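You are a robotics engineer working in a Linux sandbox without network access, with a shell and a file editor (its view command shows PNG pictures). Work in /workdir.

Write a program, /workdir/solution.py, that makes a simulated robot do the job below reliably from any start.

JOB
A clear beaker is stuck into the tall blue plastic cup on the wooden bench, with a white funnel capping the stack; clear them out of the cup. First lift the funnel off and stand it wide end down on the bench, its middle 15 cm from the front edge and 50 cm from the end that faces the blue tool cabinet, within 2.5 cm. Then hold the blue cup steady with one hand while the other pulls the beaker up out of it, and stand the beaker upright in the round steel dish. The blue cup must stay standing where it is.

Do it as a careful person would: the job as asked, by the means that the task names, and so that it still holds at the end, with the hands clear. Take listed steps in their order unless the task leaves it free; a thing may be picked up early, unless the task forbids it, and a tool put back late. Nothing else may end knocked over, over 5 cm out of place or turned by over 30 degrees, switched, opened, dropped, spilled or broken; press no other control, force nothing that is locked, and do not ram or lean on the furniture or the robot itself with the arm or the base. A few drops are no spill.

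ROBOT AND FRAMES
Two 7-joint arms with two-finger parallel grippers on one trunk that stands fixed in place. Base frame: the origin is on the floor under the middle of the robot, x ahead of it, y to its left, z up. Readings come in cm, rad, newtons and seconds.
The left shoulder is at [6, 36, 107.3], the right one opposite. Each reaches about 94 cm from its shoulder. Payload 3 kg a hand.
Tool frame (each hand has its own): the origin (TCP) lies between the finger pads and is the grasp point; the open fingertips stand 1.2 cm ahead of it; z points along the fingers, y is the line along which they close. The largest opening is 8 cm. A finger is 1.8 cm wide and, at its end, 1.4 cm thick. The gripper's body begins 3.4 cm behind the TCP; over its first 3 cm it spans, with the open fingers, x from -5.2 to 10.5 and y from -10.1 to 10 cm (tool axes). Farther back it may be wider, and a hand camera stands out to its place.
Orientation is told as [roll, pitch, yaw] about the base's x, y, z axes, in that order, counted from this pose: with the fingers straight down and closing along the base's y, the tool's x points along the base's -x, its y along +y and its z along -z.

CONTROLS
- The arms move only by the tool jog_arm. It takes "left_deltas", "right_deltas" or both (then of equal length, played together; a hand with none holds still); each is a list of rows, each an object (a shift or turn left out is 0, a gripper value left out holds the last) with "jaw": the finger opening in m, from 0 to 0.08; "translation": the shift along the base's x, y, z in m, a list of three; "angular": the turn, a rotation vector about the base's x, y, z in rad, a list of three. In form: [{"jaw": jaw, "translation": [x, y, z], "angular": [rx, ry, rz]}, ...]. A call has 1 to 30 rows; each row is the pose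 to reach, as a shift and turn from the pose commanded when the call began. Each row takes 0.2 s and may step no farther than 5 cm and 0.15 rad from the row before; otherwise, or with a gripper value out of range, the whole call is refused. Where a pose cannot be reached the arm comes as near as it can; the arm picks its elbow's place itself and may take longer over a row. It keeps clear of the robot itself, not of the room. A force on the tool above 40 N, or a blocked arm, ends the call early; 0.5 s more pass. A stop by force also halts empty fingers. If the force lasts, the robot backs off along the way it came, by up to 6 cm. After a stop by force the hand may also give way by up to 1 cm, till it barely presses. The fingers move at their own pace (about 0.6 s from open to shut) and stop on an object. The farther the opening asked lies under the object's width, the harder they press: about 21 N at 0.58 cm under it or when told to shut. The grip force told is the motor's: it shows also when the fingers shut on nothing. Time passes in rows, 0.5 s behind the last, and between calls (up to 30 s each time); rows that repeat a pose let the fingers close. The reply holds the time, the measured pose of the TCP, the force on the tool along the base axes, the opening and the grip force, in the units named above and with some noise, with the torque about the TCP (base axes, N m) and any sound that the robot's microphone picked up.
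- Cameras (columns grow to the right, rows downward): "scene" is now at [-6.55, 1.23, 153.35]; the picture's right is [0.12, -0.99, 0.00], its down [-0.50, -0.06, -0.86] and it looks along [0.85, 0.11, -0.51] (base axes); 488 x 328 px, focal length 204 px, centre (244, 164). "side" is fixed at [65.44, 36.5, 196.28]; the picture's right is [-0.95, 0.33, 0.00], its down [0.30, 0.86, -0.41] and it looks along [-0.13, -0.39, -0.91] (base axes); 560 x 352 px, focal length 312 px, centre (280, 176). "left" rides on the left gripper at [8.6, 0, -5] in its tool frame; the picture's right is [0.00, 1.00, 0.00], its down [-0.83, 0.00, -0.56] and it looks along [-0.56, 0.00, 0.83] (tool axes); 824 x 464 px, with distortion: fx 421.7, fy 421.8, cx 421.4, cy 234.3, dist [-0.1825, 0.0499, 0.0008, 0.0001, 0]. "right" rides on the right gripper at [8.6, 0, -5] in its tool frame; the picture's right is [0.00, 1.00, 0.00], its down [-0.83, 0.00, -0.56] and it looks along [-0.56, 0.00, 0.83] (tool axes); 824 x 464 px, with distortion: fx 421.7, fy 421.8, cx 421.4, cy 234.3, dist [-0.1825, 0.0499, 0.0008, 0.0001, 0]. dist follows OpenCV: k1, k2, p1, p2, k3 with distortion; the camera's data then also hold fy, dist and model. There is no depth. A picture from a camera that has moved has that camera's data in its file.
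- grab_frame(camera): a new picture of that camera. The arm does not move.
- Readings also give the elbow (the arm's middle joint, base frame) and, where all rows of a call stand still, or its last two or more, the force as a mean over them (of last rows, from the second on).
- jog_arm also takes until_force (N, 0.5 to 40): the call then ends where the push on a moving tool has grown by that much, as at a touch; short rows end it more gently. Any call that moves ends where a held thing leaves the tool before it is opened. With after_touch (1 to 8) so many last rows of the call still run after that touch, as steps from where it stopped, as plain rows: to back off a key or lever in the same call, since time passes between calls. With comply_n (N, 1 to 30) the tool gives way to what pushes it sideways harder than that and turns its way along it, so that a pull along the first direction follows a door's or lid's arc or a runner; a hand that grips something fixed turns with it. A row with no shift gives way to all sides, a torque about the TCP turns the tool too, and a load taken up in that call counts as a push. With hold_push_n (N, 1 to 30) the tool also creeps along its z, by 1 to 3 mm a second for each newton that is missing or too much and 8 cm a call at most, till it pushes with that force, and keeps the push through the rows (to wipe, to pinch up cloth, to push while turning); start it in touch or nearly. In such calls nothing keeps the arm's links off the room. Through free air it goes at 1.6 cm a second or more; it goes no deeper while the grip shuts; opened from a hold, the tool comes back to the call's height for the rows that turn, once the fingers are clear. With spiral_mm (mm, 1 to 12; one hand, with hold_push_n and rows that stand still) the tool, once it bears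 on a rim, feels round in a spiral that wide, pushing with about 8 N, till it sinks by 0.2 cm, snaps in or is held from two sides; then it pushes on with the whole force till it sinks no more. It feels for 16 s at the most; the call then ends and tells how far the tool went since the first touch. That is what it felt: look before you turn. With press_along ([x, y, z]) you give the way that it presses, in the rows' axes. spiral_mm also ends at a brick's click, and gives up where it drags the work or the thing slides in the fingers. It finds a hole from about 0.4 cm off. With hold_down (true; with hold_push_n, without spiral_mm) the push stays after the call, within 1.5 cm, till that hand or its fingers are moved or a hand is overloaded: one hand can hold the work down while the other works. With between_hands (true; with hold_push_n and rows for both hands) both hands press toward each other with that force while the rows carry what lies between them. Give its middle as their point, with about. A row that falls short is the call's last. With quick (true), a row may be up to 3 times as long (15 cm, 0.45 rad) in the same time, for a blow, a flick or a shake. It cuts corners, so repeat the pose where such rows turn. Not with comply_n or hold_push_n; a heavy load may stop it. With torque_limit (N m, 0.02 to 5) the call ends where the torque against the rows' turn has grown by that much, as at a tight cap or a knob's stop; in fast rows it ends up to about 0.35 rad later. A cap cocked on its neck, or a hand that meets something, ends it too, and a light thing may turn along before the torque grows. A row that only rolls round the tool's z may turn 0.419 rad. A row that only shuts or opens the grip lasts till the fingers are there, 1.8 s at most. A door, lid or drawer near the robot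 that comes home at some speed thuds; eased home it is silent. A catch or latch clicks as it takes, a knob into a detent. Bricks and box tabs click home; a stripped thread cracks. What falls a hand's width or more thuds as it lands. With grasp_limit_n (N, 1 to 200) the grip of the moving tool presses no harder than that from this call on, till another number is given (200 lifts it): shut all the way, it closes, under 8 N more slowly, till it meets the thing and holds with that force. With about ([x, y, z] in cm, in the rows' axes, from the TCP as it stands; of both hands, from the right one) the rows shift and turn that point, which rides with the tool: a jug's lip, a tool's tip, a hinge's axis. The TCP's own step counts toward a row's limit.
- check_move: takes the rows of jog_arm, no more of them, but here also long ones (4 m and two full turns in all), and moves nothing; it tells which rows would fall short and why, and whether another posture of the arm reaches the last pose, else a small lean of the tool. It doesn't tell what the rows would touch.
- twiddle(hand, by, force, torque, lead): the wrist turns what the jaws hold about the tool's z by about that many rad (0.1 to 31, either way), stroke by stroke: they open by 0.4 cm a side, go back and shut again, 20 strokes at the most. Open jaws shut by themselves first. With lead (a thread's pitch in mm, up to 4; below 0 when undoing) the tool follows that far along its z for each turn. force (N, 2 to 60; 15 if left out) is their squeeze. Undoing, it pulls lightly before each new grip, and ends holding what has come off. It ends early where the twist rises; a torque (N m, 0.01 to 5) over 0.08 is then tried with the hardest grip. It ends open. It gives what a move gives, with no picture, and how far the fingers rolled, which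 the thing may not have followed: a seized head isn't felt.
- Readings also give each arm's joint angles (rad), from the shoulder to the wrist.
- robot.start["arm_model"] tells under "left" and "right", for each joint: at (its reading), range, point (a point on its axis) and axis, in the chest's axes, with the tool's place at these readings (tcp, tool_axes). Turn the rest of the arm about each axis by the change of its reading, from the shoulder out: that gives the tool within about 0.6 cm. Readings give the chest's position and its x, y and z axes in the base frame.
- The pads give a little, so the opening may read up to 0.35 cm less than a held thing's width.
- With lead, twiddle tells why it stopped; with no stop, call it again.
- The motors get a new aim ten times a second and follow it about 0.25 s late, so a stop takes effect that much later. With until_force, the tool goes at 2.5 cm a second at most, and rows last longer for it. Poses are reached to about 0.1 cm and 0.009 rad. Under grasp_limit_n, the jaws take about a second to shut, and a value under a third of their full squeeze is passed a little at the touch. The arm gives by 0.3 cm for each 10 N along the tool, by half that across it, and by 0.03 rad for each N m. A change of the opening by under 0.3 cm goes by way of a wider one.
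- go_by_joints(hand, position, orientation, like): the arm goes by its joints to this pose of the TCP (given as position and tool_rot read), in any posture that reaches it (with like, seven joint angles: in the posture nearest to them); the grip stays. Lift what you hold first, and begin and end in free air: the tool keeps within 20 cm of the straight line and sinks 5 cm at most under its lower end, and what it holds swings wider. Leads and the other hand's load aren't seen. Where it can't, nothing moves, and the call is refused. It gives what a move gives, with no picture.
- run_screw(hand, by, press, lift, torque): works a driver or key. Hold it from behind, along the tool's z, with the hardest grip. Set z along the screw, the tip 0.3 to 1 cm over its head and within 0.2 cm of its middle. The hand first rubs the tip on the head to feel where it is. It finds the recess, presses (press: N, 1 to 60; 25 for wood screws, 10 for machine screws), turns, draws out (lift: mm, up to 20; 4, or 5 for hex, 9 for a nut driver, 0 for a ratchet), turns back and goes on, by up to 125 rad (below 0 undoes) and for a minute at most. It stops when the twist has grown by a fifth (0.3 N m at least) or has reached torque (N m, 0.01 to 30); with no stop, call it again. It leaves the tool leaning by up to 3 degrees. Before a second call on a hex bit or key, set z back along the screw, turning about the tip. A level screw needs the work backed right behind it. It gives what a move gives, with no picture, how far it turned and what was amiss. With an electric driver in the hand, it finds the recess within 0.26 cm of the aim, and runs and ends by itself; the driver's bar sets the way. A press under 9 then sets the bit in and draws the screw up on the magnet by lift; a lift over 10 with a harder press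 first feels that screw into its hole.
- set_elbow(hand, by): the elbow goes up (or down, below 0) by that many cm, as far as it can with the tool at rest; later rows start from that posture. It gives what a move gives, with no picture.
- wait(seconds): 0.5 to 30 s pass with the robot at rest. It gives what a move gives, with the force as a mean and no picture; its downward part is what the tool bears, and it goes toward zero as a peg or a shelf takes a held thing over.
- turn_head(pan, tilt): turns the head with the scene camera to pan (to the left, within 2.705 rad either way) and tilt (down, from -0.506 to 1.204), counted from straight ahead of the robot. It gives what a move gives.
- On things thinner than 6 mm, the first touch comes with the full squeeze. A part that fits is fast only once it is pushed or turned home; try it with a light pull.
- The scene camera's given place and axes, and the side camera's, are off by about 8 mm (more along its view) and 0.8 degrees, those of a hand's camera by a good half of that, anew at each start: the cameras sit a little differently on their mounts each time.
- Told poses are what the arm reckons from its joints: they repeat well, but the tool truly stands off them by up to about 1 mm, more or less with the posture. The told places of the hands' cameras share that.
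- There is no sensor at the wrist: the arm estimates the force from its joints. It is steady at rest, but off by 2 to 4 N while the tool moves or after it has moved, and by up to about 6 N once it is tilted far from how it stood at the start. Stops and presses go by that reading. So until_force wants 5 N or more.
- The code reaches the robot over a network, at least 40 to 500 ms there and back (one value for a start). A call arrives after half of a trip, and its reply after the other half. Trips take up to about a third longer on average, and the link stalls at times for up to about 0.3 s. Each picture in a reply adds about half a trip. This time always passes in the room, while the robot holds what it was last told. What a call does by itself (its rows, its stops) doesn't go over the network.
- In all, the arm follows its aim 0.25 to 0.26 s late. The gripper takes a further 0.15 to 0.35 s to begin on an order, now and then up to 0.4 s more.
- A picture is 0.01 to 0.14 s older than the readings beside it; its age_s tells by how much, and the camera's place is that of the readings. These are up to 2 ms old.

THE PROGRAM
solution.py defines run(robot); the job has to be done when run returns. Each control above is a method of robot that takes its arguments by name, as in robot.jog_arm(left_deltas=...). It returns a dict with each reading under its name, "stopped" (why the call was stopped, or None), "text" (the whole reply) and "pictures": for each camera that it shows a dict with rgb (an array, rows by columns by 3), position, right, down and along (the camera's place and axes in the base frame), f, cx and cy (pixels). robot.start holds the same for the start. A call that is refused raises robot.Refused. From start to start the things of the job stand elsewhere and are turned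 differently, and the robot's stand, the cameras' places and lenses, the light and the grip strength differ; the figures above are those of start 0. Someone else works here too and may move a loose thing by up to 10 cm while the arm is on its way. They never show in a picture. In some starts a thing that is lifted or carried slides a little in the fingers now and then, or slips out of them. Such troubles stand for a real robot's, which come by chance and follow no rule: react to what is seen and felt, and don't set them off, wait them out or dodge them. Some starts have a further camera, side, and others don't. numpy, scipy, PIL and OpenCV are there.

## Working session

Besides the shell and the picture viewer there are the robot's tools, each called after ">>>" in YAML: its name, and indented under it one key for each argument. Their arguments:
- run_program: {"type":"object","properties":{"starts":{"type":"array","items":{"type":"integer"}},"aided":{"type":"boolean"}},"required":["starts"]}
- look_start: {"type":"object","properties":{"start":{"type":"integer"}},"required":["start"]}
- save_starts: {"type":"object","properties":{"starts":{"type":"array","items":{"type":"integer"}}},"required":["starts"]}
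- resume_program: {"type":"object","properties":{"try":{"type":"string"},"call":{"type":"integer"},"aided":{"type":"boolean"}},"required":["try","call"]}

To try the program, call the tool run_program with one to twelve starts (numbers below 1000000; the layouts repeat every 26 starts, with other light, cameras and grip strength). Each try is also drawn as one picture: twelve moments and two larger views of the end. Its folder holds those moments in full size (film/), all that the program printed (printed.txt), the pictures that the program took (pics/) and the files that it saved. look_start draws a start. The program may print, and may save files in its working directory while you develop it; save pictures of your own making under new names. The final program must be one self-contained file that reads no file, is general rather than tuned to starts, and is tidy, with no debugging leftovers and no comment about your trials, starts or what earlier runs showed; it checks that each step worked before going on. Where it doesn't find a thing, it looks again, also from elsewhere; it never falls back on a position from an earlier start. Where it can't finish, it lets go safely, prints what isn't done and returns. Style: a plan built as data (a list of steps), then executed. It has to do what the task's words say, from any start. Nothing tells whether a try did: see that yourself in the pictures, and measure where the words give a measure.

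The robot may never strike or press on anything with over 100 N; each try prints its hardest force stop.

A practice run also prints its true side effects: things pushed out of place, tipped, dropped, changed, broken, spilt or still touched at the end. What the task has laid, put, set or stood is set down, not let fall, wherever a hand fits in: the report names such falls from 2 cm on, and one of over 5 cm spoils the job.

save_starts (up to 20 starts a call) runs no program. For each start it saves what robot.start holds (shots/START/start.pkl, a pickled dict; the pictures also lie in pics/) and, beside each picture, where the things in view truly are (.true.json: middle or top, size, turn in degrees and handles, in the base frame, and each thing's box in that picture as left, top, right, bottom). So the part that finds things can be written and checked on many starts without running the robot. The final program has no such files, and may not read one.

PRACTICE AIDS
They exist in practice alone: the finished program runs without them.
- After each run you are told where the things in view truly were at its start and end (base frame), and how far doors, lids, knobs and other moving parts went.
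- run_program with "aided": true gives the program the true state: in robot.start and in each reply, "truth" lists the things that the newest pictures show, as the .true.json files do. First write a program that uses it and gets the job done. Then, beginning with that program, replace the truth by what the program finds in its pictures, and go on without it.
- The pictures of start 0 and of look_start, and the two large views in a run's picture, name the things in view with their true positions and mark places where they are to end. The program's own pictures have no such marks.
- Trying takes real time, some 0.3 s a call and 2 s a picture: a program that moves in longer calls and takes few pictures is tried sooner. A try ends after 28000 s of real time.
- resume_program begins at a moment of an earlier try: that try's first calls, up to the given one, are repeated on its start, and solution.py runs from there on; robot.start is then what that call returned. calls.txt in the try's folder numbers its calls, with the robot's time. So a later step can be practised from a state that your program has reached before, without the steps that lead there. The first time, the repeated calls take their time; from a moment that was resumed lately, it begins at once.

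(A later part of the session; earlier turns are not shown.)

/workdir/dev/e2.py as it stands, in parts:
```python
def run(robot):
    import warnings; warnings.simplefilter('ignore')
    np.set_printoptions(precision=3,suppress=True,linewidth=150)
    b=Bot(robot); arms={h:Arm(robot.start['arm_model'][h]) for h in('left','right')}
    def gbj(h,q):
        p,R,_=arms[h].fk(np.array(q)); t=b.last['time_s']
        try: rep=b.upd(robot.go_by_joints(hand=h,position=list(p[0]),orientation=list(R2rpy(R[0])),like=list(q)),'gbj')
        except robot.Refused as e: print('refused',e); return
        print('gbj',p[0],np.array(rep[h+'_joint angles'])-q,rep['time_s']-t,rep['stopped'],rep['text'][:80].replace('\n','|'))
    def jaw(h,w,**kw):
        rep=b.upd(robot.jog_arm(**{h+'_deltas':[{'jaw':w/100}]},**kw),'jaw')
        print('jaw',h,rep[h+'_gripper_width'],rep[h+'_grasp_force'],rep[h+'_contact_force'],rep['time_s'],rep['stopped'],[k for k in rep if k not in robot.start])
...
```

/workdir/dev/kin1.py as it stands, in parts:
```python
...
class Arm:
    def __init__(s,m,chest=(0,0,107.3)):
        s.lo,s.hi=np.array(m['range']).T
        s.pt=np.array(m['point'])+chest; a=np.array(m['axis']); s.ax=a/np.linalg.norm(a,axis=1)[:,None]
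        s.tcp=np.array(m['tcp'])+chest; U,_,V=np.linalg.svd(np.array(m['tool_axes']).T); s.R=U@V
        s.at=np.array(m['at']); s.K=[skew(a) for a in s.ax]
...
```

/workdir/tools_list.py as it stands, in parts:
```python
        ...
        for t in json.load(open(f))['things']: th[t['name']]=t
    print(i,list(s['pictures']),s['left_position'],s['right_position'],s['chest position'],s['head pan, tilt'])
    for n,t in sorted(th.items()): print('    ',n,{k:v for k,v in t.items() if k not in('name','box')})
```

View /workdir/dev/m1.png

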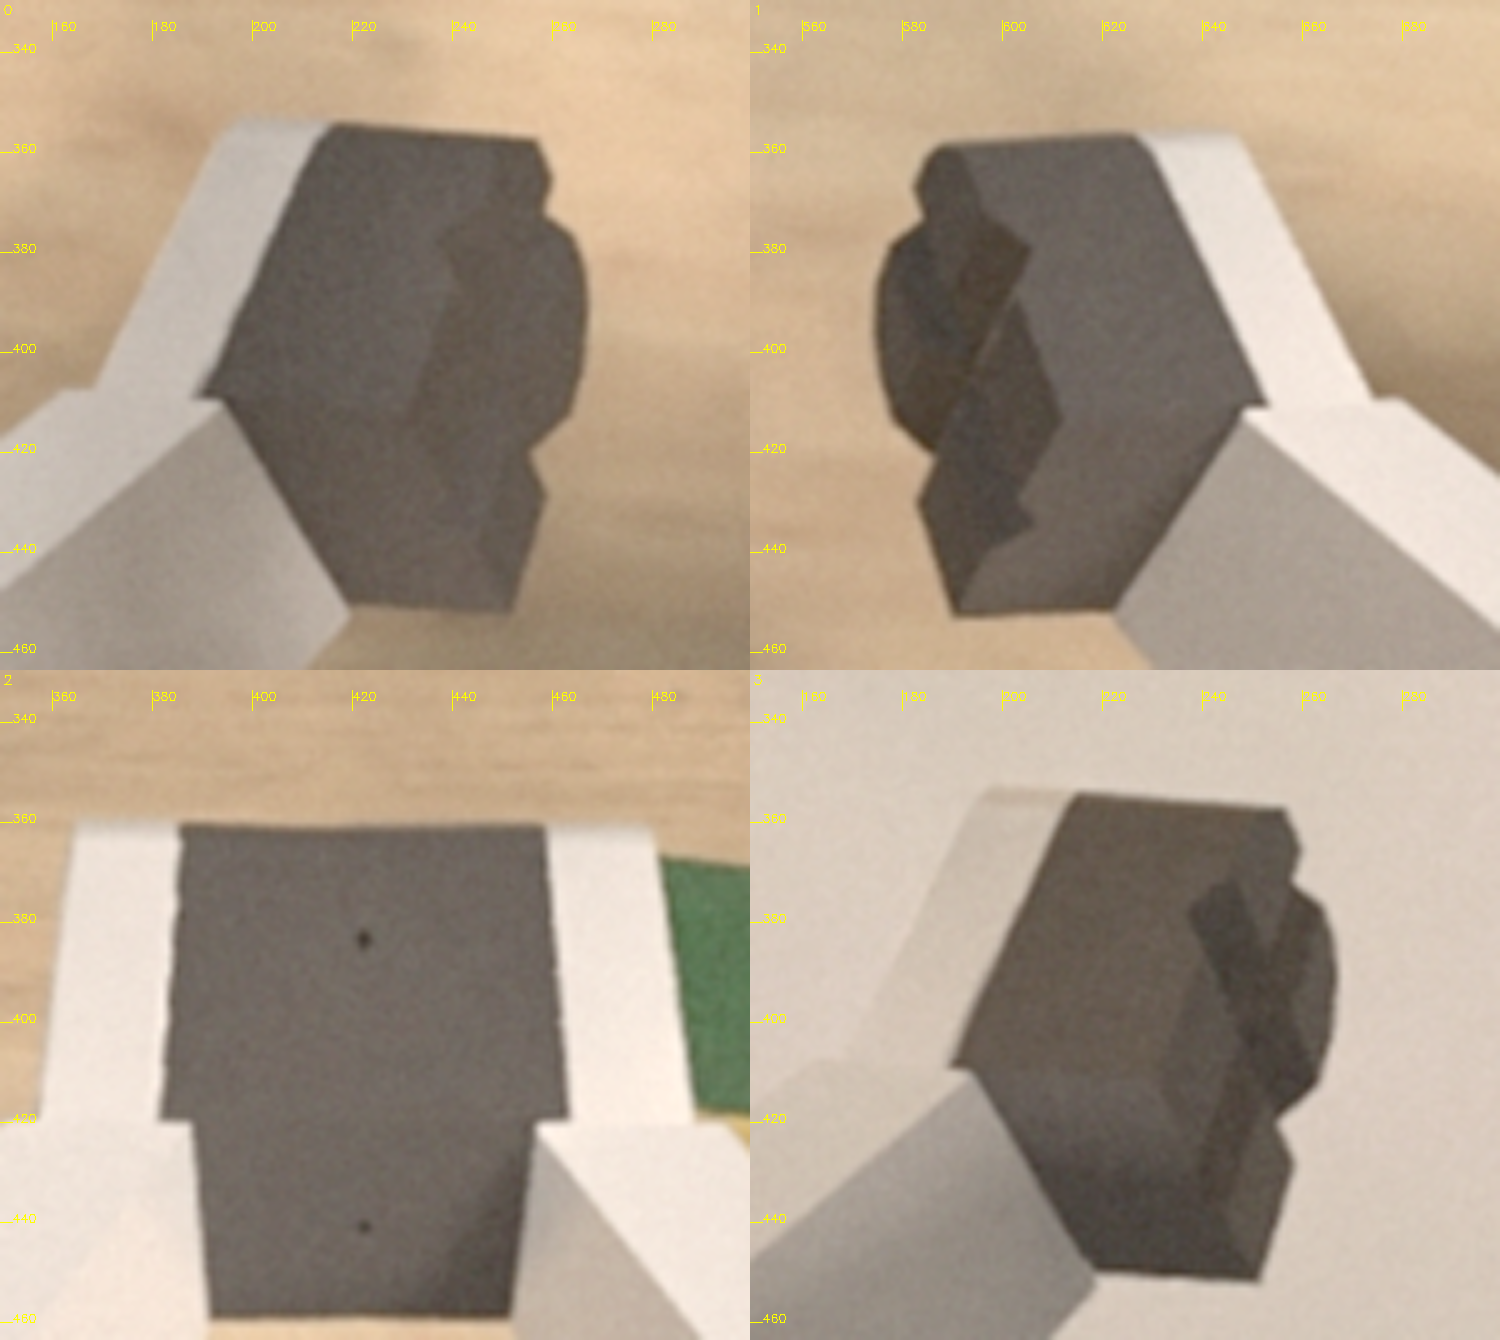

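```bash
mkdir -p /workdir/src; cd /workdir; cat > src/a_head.py <<'E'
"""Clear a funnel and a stuck beaker out of a cup with two arms.

Lengths are in cm and angles in rad, in the robot's base frame.
"""
import itertools
import warnings
from dataclasses import dataclass, field, replace

import cv2
import numpy as np
from scipy import ndimage
from scipy.optimize import least_squares
from scipy.spatial.transform import Rotation

HANDS = ("left", "right")
OTHER = {"left": "right", "right": "left"}
SIDE = {"left": 1.0, "right": -1.0}
UP = np.array([0.0, 0.0, 1.0])
FINGERS_DOWN = np.diag([-1.0, 1.0, -1.0])


class Setback(Exception):
    """A step did not work out and may be tried again."""


def unit(vectors):
    return vectors / np.maximum(np.linalg.norm(vectors, axis=-1, keepdims=True), 1e-9)


def turned(rotvec):
    return Rotation.from_rotvec(rotvec).as_matrix()


def turn_between(start, end):
    """The rotation vector, in base axes, from one orientation to another."""
    return Rotation.from_matrix(end @ np.swapaxes(start, -1, -2)).as_rotvec()


def level(heading):
    """The level unit vector(s) with that heading."""
    return np.stack([np.cos(heading), np.sin(heading), np.zeros_like(heading)], -1)


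def aimed(heading, dip, camera_up=False):
    """Tool axes with the fingers along a heading, dipped under level, and closing level."""
    heading, dip = np.asarray(heading, float), np.asarray(dip, float)
    z = level(heading) * np.cos(dip)[..., None] - UP * np.sin(dip)[..., None]
    y = level(heading + np.pi / 2) * np.where(camera_up, -1.0, 1.0)[..., None]
    return np.stack([np.cross(y, z), y, z], -1)


def bearing(start, end):
    return np.arctan2(end[1] - start[1], end[0] - start[0])


def apart(a, b):
    """The level distance of two points."""
    return float(np.hypot(a[0] - b[0], a[1] - b[1]))

E
cat > src/c_arm.py <<'E'

# ---------------------------------------------------------------- the arms

# Balls that cover the right arm, stretched upward: link, place from the shoulder, radius.
LINK_BALLS = [
    (2, 0, 0, 17, 5.8), (3, 0, 0, 24, 5.8), (3, 8.2, 5.8, 31.6, 5.7), (3, 6, 0, 31.6, 5.8),
    (4, 8.2, -5.8, 31.6, 5.7), (4, 0, 0, 40, 5.8), (5, 0, 0, 47, 5.8), (5, 0, 4.5, 52, 4.8),
    (5, 0, 8, 57, 4.0), (5, 0, 9, 63, 4.0), (5, 0, 8.2, 70, 5.2), (5, 0, 3, 70, 5.4),
    (6, 0, -0.7, 70, 5.2), (6, -4.4, 0, 69.5, 5.2), (6, -8.8, 0, 66.3, 5.0),
    (6, -8.8, 0, 72, 4.8), (7, -8.8, 0, 77.5, 4.7)]
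# Balls that cover the hand, in the tool frame: what stands out from it, then palm and fingers.
FITTING_BALLS = [
    (9.2, 0, -6.1, 2.1), (6.6, 0, -7.3, 1.0), (4.3, 0, -8.2, 1.0), (0, -6.2, -12.7, 3.0),
    (0, 6.2, -12.7, 3.0), (-3.6, -3.3, -6.3, 2.0), (-3.6, 0, -6.3, 2.0), (-3.6, 3.3, -6.3, 2.0)]
PALM_BALLS = (
    [(0, y, -5.3, 2.3) for y in np.linspace(-8.2, 8.2, 7)]
    + [(0, y, -8.4, 2.7) for y in np.linspace(-7.9, 7.9, 6)]
    + [(0, y, 0.3, 1.1) for y in (-4.7, 4.7)] + [(0, y, -1.8, 1.3) for y in (-5.2, 5.2)])
STRAIGHT_ELBOW = 0.467
PALM_BEHIND, PALM_HALF_WIDTH = 3.4, 2.0


class Arm:
    """Kinematics and bulk of one arm, for many postures at once."""

    def __init__(self, hand, readings):
        model = readings["arm_model"][hand]
        chest, axes = np.array(readings["chest position"]), np.array(readings["chest axes"])
        self.hand = hand
        self.at = np.array(model["at"])
        self.low, self.high = np.array(model["range"]).T
        self.points = np.array(model["point"]) @ axes + chest
        self.axes = unit(np.array(model["axis"]) @ axes)
        self.skews = np.cross(np.eye(3), self.axes[:, None])
        self.tcp = np.array(model["tcp"]) @ axes + chest
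        self.tool = Rotation.from_matrix((np.array(model["tool_axes"]) @ axes).T).as_matrix()
        self.shoulder = self.points[0]

        stretched = self.frames(np.zeros((1, 7)))
        balls = []
        for link, x, y, z, radius in LINK_BALLS:
            turn, shift = (part[0] for part in stretched[link - 1])
            place = self.shoulder + [x, -SIDE[hand] * y, z]
            balls.append((link - 1, *turn.T @ (place - shift), radius))
        for *place, radius in FITTING_BALLS + PALM_BALLS:
            balls.append((6, *self.tcp + self.tool @ place, radius))
        balls = np.array(balls)
        self.ball_links, self.ball_places, self.radii = balls[:, 0], balls[:, 1:4], balls[:, 4]

    def frames(self, joints):
        turn, shift, frames = np.eye(3), np.zeros(3), []
        for angle, point, skew in zip((joints - self.at).T, self.points, self.skews):
            angle = angle[:, None, None]
            after = turn @ (np.eye(3) + np.sin(angle) * skew + (1 - np.cos(angle)) * (skew @ skew))
            turn, shift = after, shift + turn @ point - after @ point
            frames.append((turn, shift))
        return frames

    def pose(self, joints):
        turn, shift = self.frames(joints)[-1]
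        return turn @ self.tcp + shift, turn @ self.tool

    def balls(self, joints):
        return np.concatenate(
            [self.ball_places[self.ball_links == link] @ turn.transpose(0, 2, 1) + shift[:, None]
             for link, (turn, shift) in enumerate(self.frames(joints))], 1)

    def solve(self, joints, place, axes, rounds):
        """Go toward the poses by least joint motion, as the robot does; also tell the miss."""
        for round_ in range(rounds + 1):
            frames = self.frames(joints)
            turn, shift = frames[-1]
            tcp = turn @ self.tcp + shift
            error = np.hstack([(place - tcp) / 100, turn_between(turn @ self.tool, axes)])
            if round_ == rounds:
                return joints, np.linalg.norm(error * [100, 100, 100, 15, 15, 15], axis=1)
            spins = np.stack([r @ axis for (r, _), axis in zip(frames, self.axes)], 1)
            hubs = np.stack([r @ point + t for (r, t), point in zip(frames, self.points)], 1)
            effect = np.concatenate([np.cross(spins, tcp[:, None] - hubs) / 100, spins], 2)
            weights = np.linalg.solve(effect.transpose(0, 2, 1) @ effect + 2e-5 * np.eye(6),
                                      error[..., None])
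            step = (effect @ weights)[..., 0]
            step *= 0.4 / np.maximum(np.abs(step).max(1, keepdims=True), 0.4)
            joints = np.clip(joints + step, self.low, self.high)

    def follow(self, joints, poses):
        """The postures along straight tool moves through the poses, and the worst miss."""
        track, worst = [joints], np.zeros(len(joints))
        for place, axes in poses:
            start, start_axes = self.pose(joints)
            shift, turn = place - start, turn_between(start_axes, axes)
            length = np.maximum(np.linalg.norm(shift, axis=1) / 3.5, np.linalg.norm(turn, axis=1) / 0.2)
            count = int(np.ceil(max(np.percentile(length, 90), 1)))
            for part in np.arange(1, count + 1) / count:
                joints, miss = self.solve(joints, start + shift * part, turned(turn * part) @ start_axes, 3)
                track.append(joints)
                worst = np.maximum(worst, miss)
        return np.stack(track, 1), worst

    def guesses(self, place, rng):
        """Varied postures that point the arm roughly at the places."""
        spread = rng.normal(size=(len(place), 7)) * [0, 0.35, 0.8, 0.35, 0, 0.4, 0]
        joints = spread + [0, 0.6, 0, 1.6, 0, 0.6, 0]
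        joints[:, 0] = -SIDE[self.hand] * bearing(self.shoulder, place.T) - 0.6 * joints[:, 2]
        for wrist in (4, 6):
            joints[:, wrist] = rng.uniform(self.low[wrist], self.high[wrist], len(place))
        return np.clip(joints, self.low, self.high)

    def slack(self, joints):
        """How far the nearest joint is from the end of its range."""
        return np.minimum(joints - self.low, self.high - joints).min(-1)


# ---------------------------------------------------------------- keeping clear

MAST = [(-7.0, 0.0, 4.0, 70.0, 150.0), (-8.0, 0.0, 9.0, 145.0, 165.0)]


def post_distance(points, post):
    """Distance of points from an upright cylinder (x, y, radius, foot, top); below 0 inside."""
    x, y, radius, foot, top = post
    out = np.hypot(points[..., 0] - x, points[..., 1] - y) - radius
    over = np.maximum(foot - points[..., 2], points[..., 2] - top)
    return np.hypot(np.maximum(out, 0), np.maximum(over, 0)) + np.minimum(np.maximum(out, over), 0)


@dataclass
class Room:
    """What an arm has to keep clear of. Palm and fingers may go near the handled posts."""
    bench: "Bench"
    posts: list
    handled: list = field(default_factory=list)
    other_balls: np.ndarray = None
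    other_radii: np.ndarray = None

    def clearance(self, arm, joints):
        """The least gap in each posture."""
        balls = arm.balls(joints.reshape(-1, 7)).astype(np.float32)
        gaps = self.bench.distance(balls)
        for post in self.posts + MAST:
            gaps = np.minimum(gaps, post_distance(balls, post))
        bulk = slice(0, -len(PALM_BALLS))
        for post in self.handled:
            gaps[:, bulk] = np.minimum(gaps[:, bulk], post_distance(balls[:, bulk], post) + 0.7)
        if self.other_balls is not None:
            for ball, radius in zip(self.other_balls.astype(np.float32), self.other_radii):
                offset = balls - ball
                gaps = np.minimum(gaps, np.sqrt(np.einsum("...i,...i", offset, offset)) - radius - 0.7)
        return (gaps - arm.radii).min(1).reshape(joints.shape[:-1])


@dataclass
class Move:
    """A chosen way of doing something: its settings, the posture at its key pose, its cost."""
    hand: str
    settings: dict
    joints: np.ndarray
    entry: np.ndarray
    cost: float


def search(arm, joints_now, ranges, layout, samples=1500):
    """The cheapest Move within the ranges of its settings, or None.

    layout(settings) gives the key pose, the ways that lead on from it as (poses, room) with
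    the way in (backward) first, and the cost of the settings themselves.
    """
    rng = np.random.default_rng(0)
    low, high = np.array(list(ranges.values()), float).T
    values = rng.uniform(low, high, (samples, len(low)))
    joints = arm.guesses(layout(dict(zip(ranges, values.T)))[0][0], rng)
    best = None
    for rounds, spread in ((30, 0.12), (14, 0.06), (12, 0.03), (10, 0.0)):
        key, ways, _ = layout(dict(zip(ranges, values.T)))
        joints, miss = arm.solve(joints, *key, rounds)
        near = np.argsort(miss)[:max(int((miss < 0.1).sum()), 40)]
        values, joints, miss = values[near], joints[near], miss[near]
        rough = miss + strain(arm, joints[:, None], ways[0][1].clearance(arm, joints))
        near = np.argsort(rough)[:220]
        values, joints, miss = values[near], joints[near], miss[near]

        _, ways, cost = layout(dict(zip(ranges, values.T)))
        tracks, gap = [], np.inf
        for poses, room in ways:
            track, worst = arm.follow(joints, poses)
            tracks.append(track)
            miss, gap = np.maximum(miss, worst), np.minimum(gap, room.clearance(arm, track).min(1))
        entry, every = tracks[0][:, -1], np.concatenate(tracks, 1)
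        travel = sum(np.linalg.norm(np.diff(track, axis=1), axis=2).sum(1) for track in tracks)
        cost = (cost + strain(arm, every, gap) + 5 * miss + 0.08 * travel
                + 0.08 * np.linalg.norm(entry - joints_now, axis=1))
        sound = (miss < 0.08) & (gap > 0.4) & (arm.slack(every).min(1) > 0.02)
        order = np.argsort(cost + 10 * ~sound)
        first = order[0]
        if sound[first] and (best is None or cost[first] < best.cost):
            best = Move(arm.hand, dict(zip(ranges, values[first])), joints[first], entry[first], cost[first])
        parents = np.repeat(order[:25], 8)
        values = np.clip(values[parents] + rng.normal(size=(len(parents), len(low))) * spread * (high - low),
                         low, high)
        joints = joints[parents] + rng.normal(size=(len(parents), 7)) * 2 * spread
    return best


def strain(arm, track, gap):
    """What it costs to pass near obstacles, near the joints' ends or with a stretched arm."""
    bend = np.maximum(track[..., 3].min(1) - STRAIGHT_ELBOW, 0)
    return (4 * np.exp(-np.maximum(gap, 0) / 1.2) - np.minimum(gap, 0)
            + 3 * np.exp(-arm.slack(track).min(1) / 0.1) + 3 * np.exp(-bend / 0.15))


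def joint_route(arm, start, end, room):
    """Postures that lead from start to end in straight joint moves through free air, or None."""
    rng = np.random.default_rng(0)
    ends = room.clearance(arm, np.array([start, end]))
    parts = np.linspace(0, 1, 12)[:, None]
    wanted = np.minimum(4.0, np.concatenate([ends[0] - 0.3 + 6 * parts[:, 0], ends[1] + 5.7 - 6 * parts[:, 0]]))
    for spread, count in ((0.0, 1), (0.3, 150), (0.7, 300)):
        vias = (start + end) / 2 + rng.normal(size=(count, 7)) * spread * [1, 1, 1, 1, 0.7, 1, 0.7]
        vias = np.clip(vias, arm.low + 0.05, arm.high - 0.05)[:, None]
        tracks = np.concatenate([start + (vias - start) * parts, vias + (end - vias) * parts], 1)
        free = (room.clearance(arm, tracks) >= wanted).all(1) & (vias[:, 0, 3] < 2.7)
        if free.any():
            lengths = np.linalg.norm(np.diff(tracks[free], axis=1), axis=2).sum(1)
            return [vias[free][np.argmin(lengths), 0], end] if spread else [end]
    return None

E
cat > dev/t6.py <<'E'
import sys,pickle,json,glob,time
exec(open('src/a_head.py').read()); exec(open('src/c_arm.py').read())
np.set_printoptions(precision=2,suppress=True,linewidth=170)
class Bench:
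    def __init__(s,front): s.front=front
    def distance(s,p):
        out=s.front-p[...,0]; over=p[...,2]-90
        d=np.hypot(np.maximum(out,0),np.maximum(over,0))+np.minimum(np.maximum(out,over),0)
        return np.minimum(d,s.front+66-p[...,0])
def truth(i):
    th={}
    for f in glob.glob(f'shots/{i}/pics/*.true.json'):
        for t in json.load(open(f))['things']: th[t['name']]=t
    return th
r=np.radians
for i in map(int,sys.argv[1:]):
    S=pickle.load(open(f'shots/{i}/start.pkl','rb')); th=truth(i)
    bx,by=th.get('side bench top',{'top':[81.5,0,0]})['top'][:2]; dx,dy=bx-81.5,by
    bench=Bench(48.5+dx); goal=np.array([63.5+dx,-25+dy,90]); cup=np.array(th['water cup']['centre'][:2]+[90]); dish=np.array(th['steel dish']['centre'][:2]+[90])
    clutter=[(78+dx,-33+dy,5.5,90,93.5),(101+dx,-33+dy,6,90,117),(96+dx,22+dy,8,90,92),(97+dx,34+dy,4,90,97),(63+dx,-57+dy,8,90,94.5)]
    fun=lambda p:[(p[0],p[1],7.8,p[2],p[2]+1),(p[0],p[1],5.6,p[2],p[2]+2.5),(p[0],p[1],3.8,p[2],p[2]+5),(p[0],p[1],2.2,p[2],p[2]+7),(p[0],p[1],1,p[2],p[2]+12.6)]
    stack=[(cup[0],cup[1],3.8,90,105),(cup[0],cup[1],3.6,105,112)]; dishp=[(dish[0],dish[1],7,90,96)]
    arms={h:Arm(h,S) for h in HANDS}
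    print('== layout',i,cup,dish,goal)
    def show(n,m,t):
        if m is None: print('   ',n,None,round(time.time()-t,1)); return
        print('   ',n,m.hand,'cost %.2f'%m.cost,{k:round(float(np.degrees(v) if k in('heading','dip','turn') else v),1) for k,v in m.settings.items()},m.joints,round(time.time()-t,1))
    for h in HANDS:
        a=arms[h]; q0=np.array(S[h+'_joint angles']); b=bearing(a.shoulder,cup)
        def lay(s):
            R=aimed(s['heading'],s['dip'],s['up']>.5); p=np.tile(cup+[0,0,29.3],(len(R),1)); R2=aimed(s['heading']+s['turn'],s['dip'],s['up']>.5); g=np.tile(goal+[0,0,10.3],(len(R),1))
            rin=Room(bench,clutter+stack+dishp,fun(cup+[0,0,18.8])); rc=Room(bench,clutter+stack+dishp)
            return (p,R),[([(p-10*R[...,2],R)],rin),([(p+6*UP,R),(g+25*UP,R2),(g,R2),(g-8*R2[...,2],R2)],rc)],0.5*(s['dip']-1.0)**2
        t=time.time(); show('funnel',search(a,q0,dict(heading=(b-1.3,b+1.3),dip=(r(20),r(90)),up=(0,1),turn=(-1.6,1.6)),lay),t)
        def lay(s):
            R=aimed(s['heading'],s['dip'],s['up']>.5); d=3.95-3.4*np.cos(s['dip'])+2*np.sin(s['dip'])+s['short']; f=level(s['heading'])
            p=cup+UP*s['height'][:,None]-f*d[:,None]
            return (p,R),[([(p-7*f,R),(p-8*f+8*UP,R)],Room(bench,clutter+dishp+fun(goal),stack))],0.05*(s['height']-7)+3*s['dip']+2*s['short']
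        t=time.time(); show('cup   ',search(a,q0,dict(heading=(b-1.6,b+1.6),dip=(0,r(18)),up=(0,1),height=(6.5,12.5),short=(0,.6)),lay),t)
        def lay(s):
            R=aimed(s['heading'],s['dip'],s['up']>.5); f=level(s['heading']); p=cup+[0,0,20.5]-.4*f; R2=aimed(s['heading']+s['turn'],s['dip'],s['up']>.5); g=dish+[0,0,8.7]-.4*level(s['heading']+s['turn'])
            return (p,R),[([(p-9*R[...,2],R)],Room(bench,clutter+dishp+fun(goal),stack)),([(p+5*UP,R),(g+17*UP,R2),(g,R2),(g-8*R2[...,2],R2)],Room(bench,clutter+dishp+fun(goal)+stack[:1]))],1.0*(s['dip']-1.2)**2
        t=time.time(); show('beaker',search(a,q0,dict(heading=(b-1.3,b+1.3),dip=(r(30),r(90)),up=(0,1),turn=(-1.6,1.6)),lay),t)
E
export OMP_NUM_THREADS=1 OPENBLAS_NUM_THREADS=1; python3 dev/t6.py 0 21 6 23 7 2
```

```text
== layout 0 [73.7 -7.9 90. ] [59.9 27.4 90. ] [ 63.5 -25.   90. ]
    funnel left cost 0.56 {'heading': -38.2, 'dip': 45.6, 'up': 0.2, 'turn': -9.3} [ 0.61  0.44 -0.04  1.45  0.18  0.48 -0.22] 0.8
    cup    left cost 1.25 {'heading': -91.1, 'dip': 0.0, 'up': 0.7, 'height': 7.5, 'short': 0.0} [ 0.43  0.91 -0.12  1.33  1.86  1.36  0.89] 0.5
    beaker left cost 1.70 {'heading': -18.2, 'dip': 64.9, 'up': 0.1, 'turn': 53.1} [ 0.46  0.61  0.19  1.26 -0.29  0.88  0.42] 1.0
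    funnel right cost 0.47 {'heading': -1.8, 'dip': 59.8, 'up': 0.4, 'turn': -24.0} [ 0.32  0.29  0.14  1.54 -0.36  0.87  0.64] 0.9
    cup    right cost 1.30 {'heading': -27.9, 'dip': 0.0, 'up': 0.6, 'height': 7.4, 'short': 0.0} [ 0.76  0.65 -0.16  1.78 -1.87  1.2  -0.65] 0.5
    beaker right cost 1.66 {'heading': -0.3, 'dip': 56.7, 'up': 0.2, 'turn': 38.5} [ 0.5   0.31 -0.08  1.76 -0.38  0.58  0.69] 1.0
== layout 21 [91.6  4.  90. ] [71.3 32.4 90. ] [ 68.5 -30.   90. ]
    funnel left cost 1.57 {'heading': -13.5, 'dip': 23.9, 'up': 0.5, 'turn': -15.2} [ 0.64  0.95 -0.51  0.91  0.43  0.22 -3.15] 1.3
    cup    left cost 1.56 {'heading': -1.2, 'dip': 0.0, 'up': 0.6, 'height': 8.4, 'short': 0.0} [ 0.56  1.1  -0.34  0.94 -2.26  0.48 -0.5 ] 0.4
    beaker left cost 2.21 {'heading': -16.4, 'dip': 34.7, 'up': 0.3, 'turn': 76.3} [ 0.5   0.92 -0.23  1.    0.17  0.27  0.03] 0.9
    funnel None 0.7
    cup    right cost 3.11 {'heading': 50.3, 'dip': 0.0, 'up': 0.7, 'height': 11.4, 'short': 0.6} [ 0.52  1.25 -0.33  0.67  2.34  0.64  1.04] 0.5
    beaker None 0.5
== layout 6 [ 82.7 -18.6  90. ] [75.5  3.5 90. ] [ 63.5 -25.   90. ]
    funnel None 0.6
    cup    left cost 2.88 {'heading': -62.5, 'dip': 0.5, 'up': 1.0, 'height': 12.5, 'short': 0.1} [ 0.7   1.24 -0.34  0.66  2.29  0.66  1.1 ] 0.5
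    beaker None 0.8
    funnel right cost 0.53 {'heading': -30.1, 'dip': 41.4, 'up': 0.8, 'turn': -33.3} [ 0.11  0.47  0.28  1.35 -0.96  0.93 -1.85] 0.8
    cup    right cost 1.49 {'heading': -34.0, 'dip': 0.0, 'up': 0.6, 'height': 11.2, 'short': 0.0} [-0.07  0.78  0.63  1.64 -2.26  1.4  -0.89] 0.5
    beaker right cost 1.57 {'heading': 7.5, 'dip': 62.3, 'up': 0.1, 'turn': 20.4} [ 0.2   0.49  0.04  1.46 -0.1   0.71  0.16] 0.9
== layout 23 [ 64.2 -13.2  90. ] [60.1 17.  90. ] [ 63.5 -25.   90. ]
    funnel left cost 1.50 {'heading': 34.0, 'dip': 20.0, 'up': 0.7, 'turn': -22.4} [ 1.54  0.86 -1.04  1.2  -0.52  1.17 -1.59] 1.0
    cup    left cost 1.33 {'heading': -12.9, 'dip': 0.0, 'up': 0.6, 'height': 7.3, 'short': 0.0} [ 1.27  0.68 -0.52  1.8  -2.29  0.82 -0.28] 0.5
    beaker left cost 1.61 {'heading': -5.8, 'dip': 65.6, 'up': 0.5, 'turn': 35.7} [ 0.67  0.48  0.1   1.43 -0.38  0.92  0.83] 1.0
    funnel right cost 0.38 {'heading': 95.9, 'dip': 40.1, 'up': 0.6, 'turn': -9.2} [0.1  0.14 0.04 1.73 0.89 1.35 1.37] 0.9
    cup    right cost 1.23 {'heading': -38.5, 'dip': 0.0, 'up': 0.6, 'height': 7.4, 'short': 0.0} [ 0.79  0.47 -0.1   2.07 -1.71  1.42 -0.59] 0.5
    beaker right cost 1.58 {'heading': 8.9, 'dip': 68.1, 'up': 0.2, 'turn': 32.1} [ 0.32  0.03  0.06  2.07 -0.14  0.68  0.33] 0.9
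== layout 7 [53.4 24.6 90. ] [58.8 55.8 90. ] [ 63.5 -25.   90. ]
    funnel left cost 0.58 {'heading': 61.0, 'dip': 41.5, 'up': 1.0, 'turn': -91.7} [ 0.34 -0.27  0.17  2.19 -0.83  1.33 -1.32] 1.2
    cup    left cost 1.24 {'heading': 78.2, 'dip': 0.0, 'up': 0.7, 'height': 8.0, 'short': 0.0} [ 0.41  0.46  0.3   2.09 -1.24  1.93 -0.52] 0.5
    beaker left cost 1.59 {'heading': -9.4, 'dip': 73.3, 'up': 0.1, 'turn': 28.9} [ 0.05 -0.37  0.19  2.45  0.07  0.76  0.02] 0.9
    funnel right cost 0.50 {'heading': 29.2, 'dip': 57.6, 'up': 0.3, 'turn': -55.4} [ 0.84  0.4   0.14  1.39 -0.38  0.86  0.61] 1.1
    cup    right cost 1.27 {'heading': 103.9, 'dip': 0.0, 'up': 0.6, 'height': 7.3, 'short': 0.0} [ 0.84  0.75 -0.19  1.61  1.99  1.34  0.77] 0.4
    beaker None 1.1
== layout 2 [88.6  6.1 90. ] [73.8 38.9 90. ] [ 63.5 -30.   90. ]
    funnel left cost 0.75 {'heading': -23.0, 'dip': 35.5, 'up': 0.2, 'turn': -33.5} [ 0.31  0.7   0.05  1.13  0.06  0.36 -0.11] 1.0
    cup    left cost 1.40 {'heading': 25.4, 'dip': 0.0, 'up': 0.6, 'height': 8.3, 'short': 0.0} [ 0.83  1.14 -0.65  1.06 -1.43  0.77 -0.9 ] 0.4
    beaker left cost 1.86 {'heading': -24.0, 'dip': 47.8, 'up': 0.2, 'turn': 27.2} [ 0.26  0.78  0.13  1.12 -0.05  0.52 -0.07] 0.9
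    funnel None 1.3
    cup    right cost 1.83 {'heading': 55.5, 'dip': 0.0, 'up': 0.9, 'height': 10.8, 'short': 0.0} [0.37 1.14 0.1  0.81 2.05 0.63 0.89] 0.4
    beaker None 0.7
```

```bash
cd /workdir; python3 -c "
import pickle
L=pickle.load(open('runs/004_start0/log.pkl','rb'))
for t,r in L:
    if t in('pull','touch'): print(t,[(x['name'],x['centre']) for x in r.get('truth',[]) if x['name'] in('lab beaker','funnel')], r['stopped'])
print([r for t,r in L if t=='touch'][0]['text'][:600])
"
```

```text
touch [('funnel', [63.0, -26.0, 96.3]), ('lab beaker', [73.8, -7.8, 107.3])] stopped in row 7 (right hand): the force on the tool changed by as much as was asked; the commanded pose now lies on the row's line, as far along as the tool got
pull [('funnel', [63.0, -26.0, 96.2]), ('lab beaker', [73.8, -7.7, 107.4])] None
pull [('funnel', [63.0, -26.0, 96.2]), ('lab beaker', [73.8, -7.7, 107.5])] None
pull [('funnel', [63.0, -26.0, 96.2]), ('lab beaker', [73.8, -7.7, 108.2])] None
pull [('funnel', [63.0, -26.0, 96.2]), ('lab beaker', [73.8, -7.7, 108.4])] None
pull [('funnel', [63.0, -26.0, 96.2]), ('lab beaker', [73.8, -7.7, 108.7])] None
pull [('funnel', [63.0, -26.0, 96.2]), ('lab beaker', [73.8, -7.7, 109.0])] None
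pull [('funnel', [63.0, -26.0, 96.2]), ('lab beaker', [73.8, -7.7, 109.3])] None
pull [('funnel', [63.0, -26.0, 96.2]), ('lab beaker', [73.8, -7.6, 109.7])] None
pull [('funnel', [63.0, -26.0, 96.2]), ('lab beaker', [73.7, -7.6, 111.1])] None
pull [('funnel', [63.0, -26.0, 96.2]), ('lab beaker', [73.8, -7.6, 112.7])] None
pull [('funnel', [63.0, -26.0, 96.2]), ('lab beaker', [73.8, -7.6, 114.2])] None
pull [('funnel', [63.0, -26.0, 96.2]), ('lab beaker', [73.8, -7.6, 115.6])] None
time_s: 16.0
left_position: [38.23, 15.01, 142.7]
left_tool_rot: [0.002, 0.002, -0.002]
left_contact_force: [0.1, -0.2, 1.1]
left_wrist_torque: [-0.04, 0.01, 0.02]
left_gripper_width: 8.01
left_grasp_force: 0.0
left_joint angles: [0.339, -0.316, 0.166, 1.45, 0.056, 2.004, 0.518]
left_elbow: [3.59, 35.39, 139.9]
right_position: [63.59, -25.02, 100.34]
right_tool_rot: [0.005, -0.524, 0.347]
right_contact_force: [0.0, -0.1, 1.1]
right_wrist_torque: [0.03, 0.1, 0.1]
right_gripper_width: 1.65
right_grasp_force: 20.9
right_joint angles: [0.18, 0.056, 0.037, 2.384, 0.361, 0.194, -0.469]
right_elbow: 
```

```bash
cd /workdir; cat > src/d_body.py <<'E'

# ---------------------------------------------------------------- driving the robot

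class Body:
    """The robot's controls, with its latest readings and the poses that it was told."""

    def __init__(self, robot):
        self.robot = robot
        self.readings = dict(robot.start)
        self.arms = {hand: Arm(hand, robot.start) for hand in HANDS}
        self.told = {hand: self.pose(hand) for hand in HANDS}

    def call(self, control, **arguments):
        try:
            reply = getattr(self.robot, control)(**arguments)
        except self.robot.Refused as refusal:
            raise Setback(f"{control} was refused: {refusal}") from refusal
        self.readings.update(reply)
        return reply

    def pose(self, hand):
        turn = Rotation.from_euler("xyz", self.readings[f"{hand}_tool_rot"]).as_matrix()
        return np.array(self.readings[f"{hand}_position"]), turn @ FINGERS_DOWN

    def joints(self, hand):
        return np.array(self.readings[f"{hand}_joint angles"])

    def width(self, hand):
        return self.readings[f"{hand}_gripper_width"]

    def settle(self, hand, goal, stopped):
        """Note which pose the hand is now told to keep, after a move toward the goal."""
        place, axes = self.pose(hand)
        there = np.linalg.norm(place - goal[0]) < 0.3 and np.linalg.norm(turn_between(axes, goal[1])) < 0.02
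        self.told[hand] = goal if there and not stopped else (place, axes)

    def jog(self, hand, place, axes=None, pace=3.5, **limits):
        """Move straight, easing in and out, at most pace cm a row. Tell why it stopped early."""
        start, start_axes = self.told[hand]
        axes = start_axes if axes is None else axes
        shift, turn = place - start, turn_between(start_axes, axes)
        length = max(np.linalg.norm(shift) / pace, np.linalg.norm(turn) / (0.035 * pace), 0.5)
        count = int(np.ceil(length * np.pi / 2))
        parts = (1 - np.cos(np.pi * np.arange(count + 1) / count)) / 2
        for first in range(0, count, 30):
            rows = [{"translation": (shift * part / 100).tolist(), "angular": (turn * part).tolist()}
                    for part in parts[first + 1:first + 31] - parts[first]]
            stopped = self.call("jog_arm", **{f"{hand}_deltas": rows}, **limits)["stopped"]
            if stopped:
                break
        self.settle(hand, (place, axes), stopped)
        return stopped

    def jaw(self, hand, opening):
        self.call("jog_arm", **{f"{hand}_deltas": [{"jaw": opening / 100}]})
        return self.width(hand)

    def swing(self, hand, route):
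        """Go through the postures by the joints, in hops along which the tool runs nearly straight."""
        arm = self.arms[hand]
        parts = np.linspace(0, 1, 9)[:, None]
        for end in route:
            start = self.joints(hand)
            for hops in range(1, 7):
                stops = start + (end - start) * np.linspace(0, 1, hops + 1)[:, None]
                paths = [arm.pose(a + (b - a) * parts)[0] for a, b in itertools.pairwise(stops)]
                if np.abs(end - start).max() < 2.2 * hops and all(
                        np.linalg.norm(path - path[0] - (path[-1] - path[0]) * parts, axis=1).max() < 12
                        and path[:, 2].min() > path[[0, -1], 2].min() - 3 for path in paths):
                    break
            for stop in stops[1:]:
                place, axes = (part[0] for part in arm.pose(stop[None]))
                with warnings.catch_warnings(action="ignore"):
                    angles = Rotation.from_matrix(axes @ FINGERS_DOWN).as_euler("xyz")
                stopped = self.call("go_by_joints", hand=hand, position=place.tolist(),
                                    orientation=angles.tolist(), like=stop.tolist())["stopped"]
                self.settle(hand, (place, axes), stopped)
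                if stopped:
                    raise Setback(f"the {hand} arm was stopped on its way: {stopped}")

E
cat > dev/e3.py <<'E'
import pickle,time
np.set_printoptions(precision=2,suppress=True,linewidth=170)
class Bench:
    def __init__(s,front): s.front=front
    def distance(s,p):
        out=s.front-p[...,0]; over=p[...,2]-90
        d=np.hypot(np.maximum(out,0),np.maximum(over,0))+np.minimum(np.maximum(out,over),0)
        return np.minimum(d,s.front+66-p[...,0])
r=np.radians
class LBody(Body):
    log=[]; th={}; tag=''
    def call(s,control,**a):
        rep=super().call(control,**a)
        for t in rep.get('truth',[]): s.th[t['name']]=t
        s.log.append((s.tag,control,a,rep)); return rep
def run(robot):
    b=LBody(robot)
    try: job(b,robot)
    except Setback as e: print('SETBACK',b.tag,e)
    pickle.dump(b.log,open('log.pkl','wb'))
def job(b,robot):
    th=b.th
    for t in robot.start['truth']: th[t['name']]=t
    bx,by=th.get('side bench top',{'top':[81.5,0,0]})['top'][:2]; dx,dy=bx-81.5,by
    bench=Bench(48.5+dx); goal=np.array([63.5+dx,-25+dy,90])
    at=lambda n:np.array(th[n]['centre'][:2]+[90])
    clutter=[(78+dx,-33+dy,5.5,90,93.5),(101+dx,-33+dy,6,90,117),(96+dx,22+dy,8,90,92),(97+dx,34+dy,4,90,97),(63+dx,-57+dy,8,90,94.5)]
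    fun=lambda p:[(p[0],p[1],7.8,p[2],p[2]+1),(p[0],p[1],5.6,p[2],p[2]+2.5),(p[0],p[1],3.8,p[2],p[2]+5),(p[0],p[1],2.2,p[2],p[2]+7),(p[0],p[1],1,p[2],p[2]+12.6)]
    def stack(): c=at('water cup'); return [(c[0],c[1],3.8,90,105),(c[0],c[1],3.6,105,112)]
    def dishp(): c=at('steel dish'); return [(c[0],c[1],7,90,96)]
    def room(h,posts,handled=[]):
        o=b.arms[OTHER[h]]; return Room(bench,clutter+posts,handled,o.balls(b.joints(OTHER[h])[None])[0],o.radii)
    def show(n,m):
        if m is None: print('   ',n,None); return m
        print('   ',n,m.hand,'cost %.2f'%m.cost,{k:round(float(np.degrees(v) if k in('heading','dip','turn') else v),1) for k,v in m.settings.items()},m.joints); return m
    def jog(tag,h,p,R=None,**k):
        b.tag=tag; st=b.jog(h,p,R,**k)
        if st or np.linalg.norm(b.pose(h)[0]-p)>.3: print(tag,'stop',st and st[:70],b.pose(h)[0]-p,b.readings[h+'_contact_force'])
        return st
    def go(h,q,rm):
        b.tag='transit'; route=joint_route(b.arms[h],b.joints(h),q,rm)
        if route is None: raise Setback('no route')
        b.swing(h,route); print('transit',h,len(route),b.joints(h)-q)
    W={}
    for h in HANDS:
        jog('watch',h,np.array([38,42*SIDE[h],140]),aimed(-.25*SIDE[h],np.pi/2),pace=4); W[h]=b.joints(h)
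    b.call('turn_head',pan=0.05,tilt=0.6)
    for c in('left','right','scene'): b.call('grab_frame',camera=c)
    for attempt in range(3):
        cup=at('water cup'); opts=[]
        for h in HANDS:
            a=b.arms[h]; be=bearing(a.shoulder,cup)
            rin=room(h,stack()+dishp(),fun(cup+[0,0,18.8])); rc=room(h,stack()+dishp())
            L=cup+unit(goal-cup)*14
            def lay(s):
                R=aimed(s['heading'],s['dip'],s['up']>.5); n=len(R); p=np.tile(cup+[0,0,29.1],(n,1)); R2=aimed(s['heading']+s['turn'],s['dip'],s['up']>.5); g=np.tile(goal+[0,0,10.3],(n,1))
                return (p,R),[([(p-10*R[...,2],R)],rin),([(p+5.5*UP,R),(np.tile(L+34.6*UP,(n,1)),R),(g+2*UP,R2),(g,R2),(g-8*R2[...,2],R2)],rc)],1.0*(s['dip']-1.1)**2
            m=show('funnel',search(a,b.joints(h),dict(heading=(be-1.3,be+1.3),dip=(r(20),r(90)),up=(0,1),turn=(-1.6,1.6)),lay))
            if m: opts.append(m)
        m=min(opts,key=lambda m:m.cost); h=m.hand; s=m.settings
        go(h,m.entry,room(h,stack()+dishp()+fun(cup+[0,0,18.8])))
        b.tag='funnel look'; b.call('grab_frame',camera=h)
        if apart(cup,at('water cup'))<1: break
        print('MOVED',cup,at('water cup'))
    R=aimed(s['heading'],s['dip'],s['up']>.5); R2=aimed(s['heading']+s['turn'],s['dip'],s['up']>.5); p=cup+[0,0,29.1]; g=goal+[0,0,10.3]
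    jog('funnel in',h,p,R,pace=1.5); print('funnel grip',b.jaw(h,0),b.readings[h+'_grasp_force'])
    jog('funnel lift',h,p+5.5*UP,pace=1.5); jog('funnel away',h,cup+unit(goal-cup)*14+34.6*UP,pace=2.5); jog('funnel down',h,g+2*UP,R2,pace=2.5)
    b.tag='funnel hover'; b.call('grab_frame',camera=h)
    jog('funnel touch',h,g-1*UP,pace=.6,until_force=6); b.jaw(h,8)
    jog('funnel back',h,g-8*R2[:,2],pace=2); b.call('grab_frame',camera=h)
    go(h,W[h],room(h,stack()+dishp()+fun(goal)))
    for attempt in range(3):
        cup=at('water cup'); dish=at('steel dish'); opts=[]
        def beaker_move(h,rms):
            a=b.arms[h]; be=bearing(a.shoulder,cup)
            def lay(s):
                R=aimed(s['heading'],s['dip'],s['up']>.5); f=level(s['heading']); d=.75*np.cos(s['dip']); hh=np.minimum((3-(3.55-d)*np.cos(s['dip']))/np.sin(s['dip']),2.5)
                p=cup+UP*(22-hh)[:,None]-d[:,None]*f; R2=aimed(s['heading']+s['turn'],s['dip'],s['up']>.5); g=dish+UP*(10.2-hh)[:,None]-d[:,None]*level(s['heading']+s['turn'])
                return (p,R),[([(p-9*R[...,2],R)],rms[0]),([(p+5*UP,R)],rms[0]),([(p+5*UP,R),(p+5*UP+unit(dish-cup)*10,R),(g+7.5*UP,R2),(g,R2),(g-8*R2[...,2],R2)],rms[1])],1.0*(s['dip']-1.25)**2
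            return show('beaker',search(a,b.joints(h),dict(heading=(be-1.3,be+1.3),dip=(r(30),r(90)),up=(0,1),turn=(-1.6,1.6)),lay))
        for h in HANDS:
            o=OTHER[h]; r2=Room(bench,clutter+dishp()+fun(goal),stack())
            mb=beaker_move(h,[r2,r2])
            if mb is None: continue
            a=b.arms[o]; be=bearing(a.shoulder,cup)
            rm=Room(bench,clutter+dishp()+fun(goal),stack(),b.arms[h].balls(mb.joints[None])[0],b.arms[h].radii); 
            def lay(s):
                R=aimed(s['heading'],s['dip'],s['up']>.5); d=3.95-3.4*np.cos(s['dip'])+2*np.sin(s['dip'])+s['short']; f=level(s['heading'])
                p=cup+UP*s['height'][:,None]-f*d[:,None]
                return (p,R),[([(p-7*f,R),(p-9*f+6*UP,R)],rm)],0.1*(s['height']-7)+3*s['dip']+2*s['short']
            mc=show('cup',search(a,b.joints(o),dict(heading=(be-1.6,be+1.6),dip=(0,r(18)),up=(0,1),height=(6.5,12.5),short=(0,.6)),lay))
            if mc: opts.append((mb.cost+mc.cost,mb,mc))
        _,mb,mc=min(opts,key=lambda o:o[0]); h=mb.hand; o=mc.hand; s=mc.settings
        go(o,mc.entry,room(o,stack()+dishp()+fun(goal)))
        R=aimed(s['heading'],s['dip'],s['up']>.5); d=3.95-3.4*np.cos(s['dip'])+2*np.sin(s['dip'])+s['short']; f=level(s['heading']); pc=cup+UP*s['height']-f*d
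        b.tag='cup look0'; b.call('grab_frame',camera=o)
        if apart(cup,at('water cup'))<1:
            jog('cup pre',o,pc-7*f,R,pace=2); b.call('grab_frame',camera=o)
            if apart(cup,at('water cup'))<1: break
            jog('cup off',o,pc-9*f+6*UP,R,pace=2)
        print('MOVED',cup,at('water cup')); go(o,W[o],room(o,stack()+dishp()+fun(goal)))
    jog('cup in',o,pc,R,pace=1,until_force=10); print('cup grip',s['height'],b.jaw(o,0),b.readings[o+'_grasp_force'],b.joints(o)-mc.joints)
    cup=at('water cup')
    m=beaker_move(h,[room(h,dishp()+fun(goal),stack()),Room(bench,clutter+dishp()+fun(goal),stack())]); s=m.settings
    go(h,m.entry,room(h,stack()+dishp()+fun(goal))); b.tag='beaker look'; b.call('grab_frame',camera=h)
    R=aimed(s['heading'],s['dip'],s['up']>.5); d=.75*np.cos(s['dip']); hh=min((3-(3.55-d)*np.cos(s['dip']))/np.sin(s['dip']),2.5)
    p=at('lab beaker')+UP*(22-hh)-d*level(s['heading']); p=at('water cup')+UP*(22-hh)-d*level(s['heading']); R2=aimed(s['heading']+s['turn'],s['dip'],s['up']>.5)
    jog('beaker in',h,p,R,pace=1,until_force=10); print('beaker grip',b.jaw(h,0),b.readings[h+'_grasp_force'],'spout rel',(th['lab beaker']['yaw']+180-np.degrees(s['heading'])+180)%360-180)
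    for k in range(1,7):
        b.tag='pull'; b.call('jog_arm',**{h+'_deltas':[{'translation':[0,0,.002]}]}); print('  pull',b.readings[h+'_contact_force'][2],b.readings[o+'_contact_force'][2],th['lab beaker']['foot_top_z'],th['water cup']['foot_top_z'],b.width(h))
    b.told[h]=(p+1.2*UP,R)
    jog('pull',h,p+5*UP,pace=.7); b.call('grab_frame',camera=h)
    b.tag='cup open'; b.jaw(o,8); jog('cup back',o,pc-7*f,pace=1.5); jog('cup back',o,pc-9*f+6*UP,pace=2.5)
    go(o,W[o],room(o,stack()+dishp()+fun(goal)))
    jog('beaker away',h,p+5*UP+unit(dish-cup)*10,pace=2.5)
    for k in range(3):
        dish=at('steel dish'); g=dish+UP*(10.2-hh)-d*level(s['heading']+s['turn'])
        jog('beaker over',h,g+7.5*UP,R2,pace=2.5); b.tag='dish look'; b.call('grab_frame',camera=o)
        if apart(dish,at('steel dish'))<.5: break
        print('DISH MOVED',dish,at('steel dish'))
    b.call('grab_frame',camera=h)
    jog('beaker low',h,g+2*UP,pace=1.5); jog('beaker touch',h,g-1*UP,pace=.6,until_force=6); b.jaw(h,8)
    jog('beaker back',h,g-8*R2[:,2],pace=1.5); b.call('grab_frame',camera=h)
    go(h,W[h],room(h,stack()+dishp()+fun(goal))); b.tag='end'
    for c in('left','right'): b.call('grab_frame',camera=c)
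E
cat src/a_head.py src/c_arm.py src/d_body.py dev/e3.py > solution.py
cat > dev/trace.py <<'E'
import sys,pickle,numpy as np,glob
# print how the true things moved, call by call
def trace(d,full=False):
    L=pickle.load(open(d+'/log.pkl','rb')); last={}
    for tag,ctl,a,rep in L:
        out=[]
        for t in rep.get('truth',[]):
            n=t['name']
            if 'centre' not in t: continue
            v=np.array(t['centre']+[t.get('tilt') or 0])
            if n in last and (np.abs(v-last[n])>[.15,.15,.15,1.5]).any(): out.append(f"{n} {t['centre']} tilt {t.get('tilt')} foot {t.get('foot_top_z',[0])[0]}")
            last[n]=v
        extra=[f'{k}: {v}' for k,v in rep.items() if any(w in k for w in('sound','heard','hear','mic'))]
        if out or extra or full or rep.get('stopped'): print(f"  {rep.get('time_s')} {tag} {ctl} w {rep.get('left_gripper_width')} {rep.get('right_gripper_width')}",'; '.join(out),extra or '',(rep.get('stopped') or '')[:90])
if __name__=='__main__':
    for d in sys.argv[1:]: print('==',d); trace(d)
E
```

```text
(no output)
```

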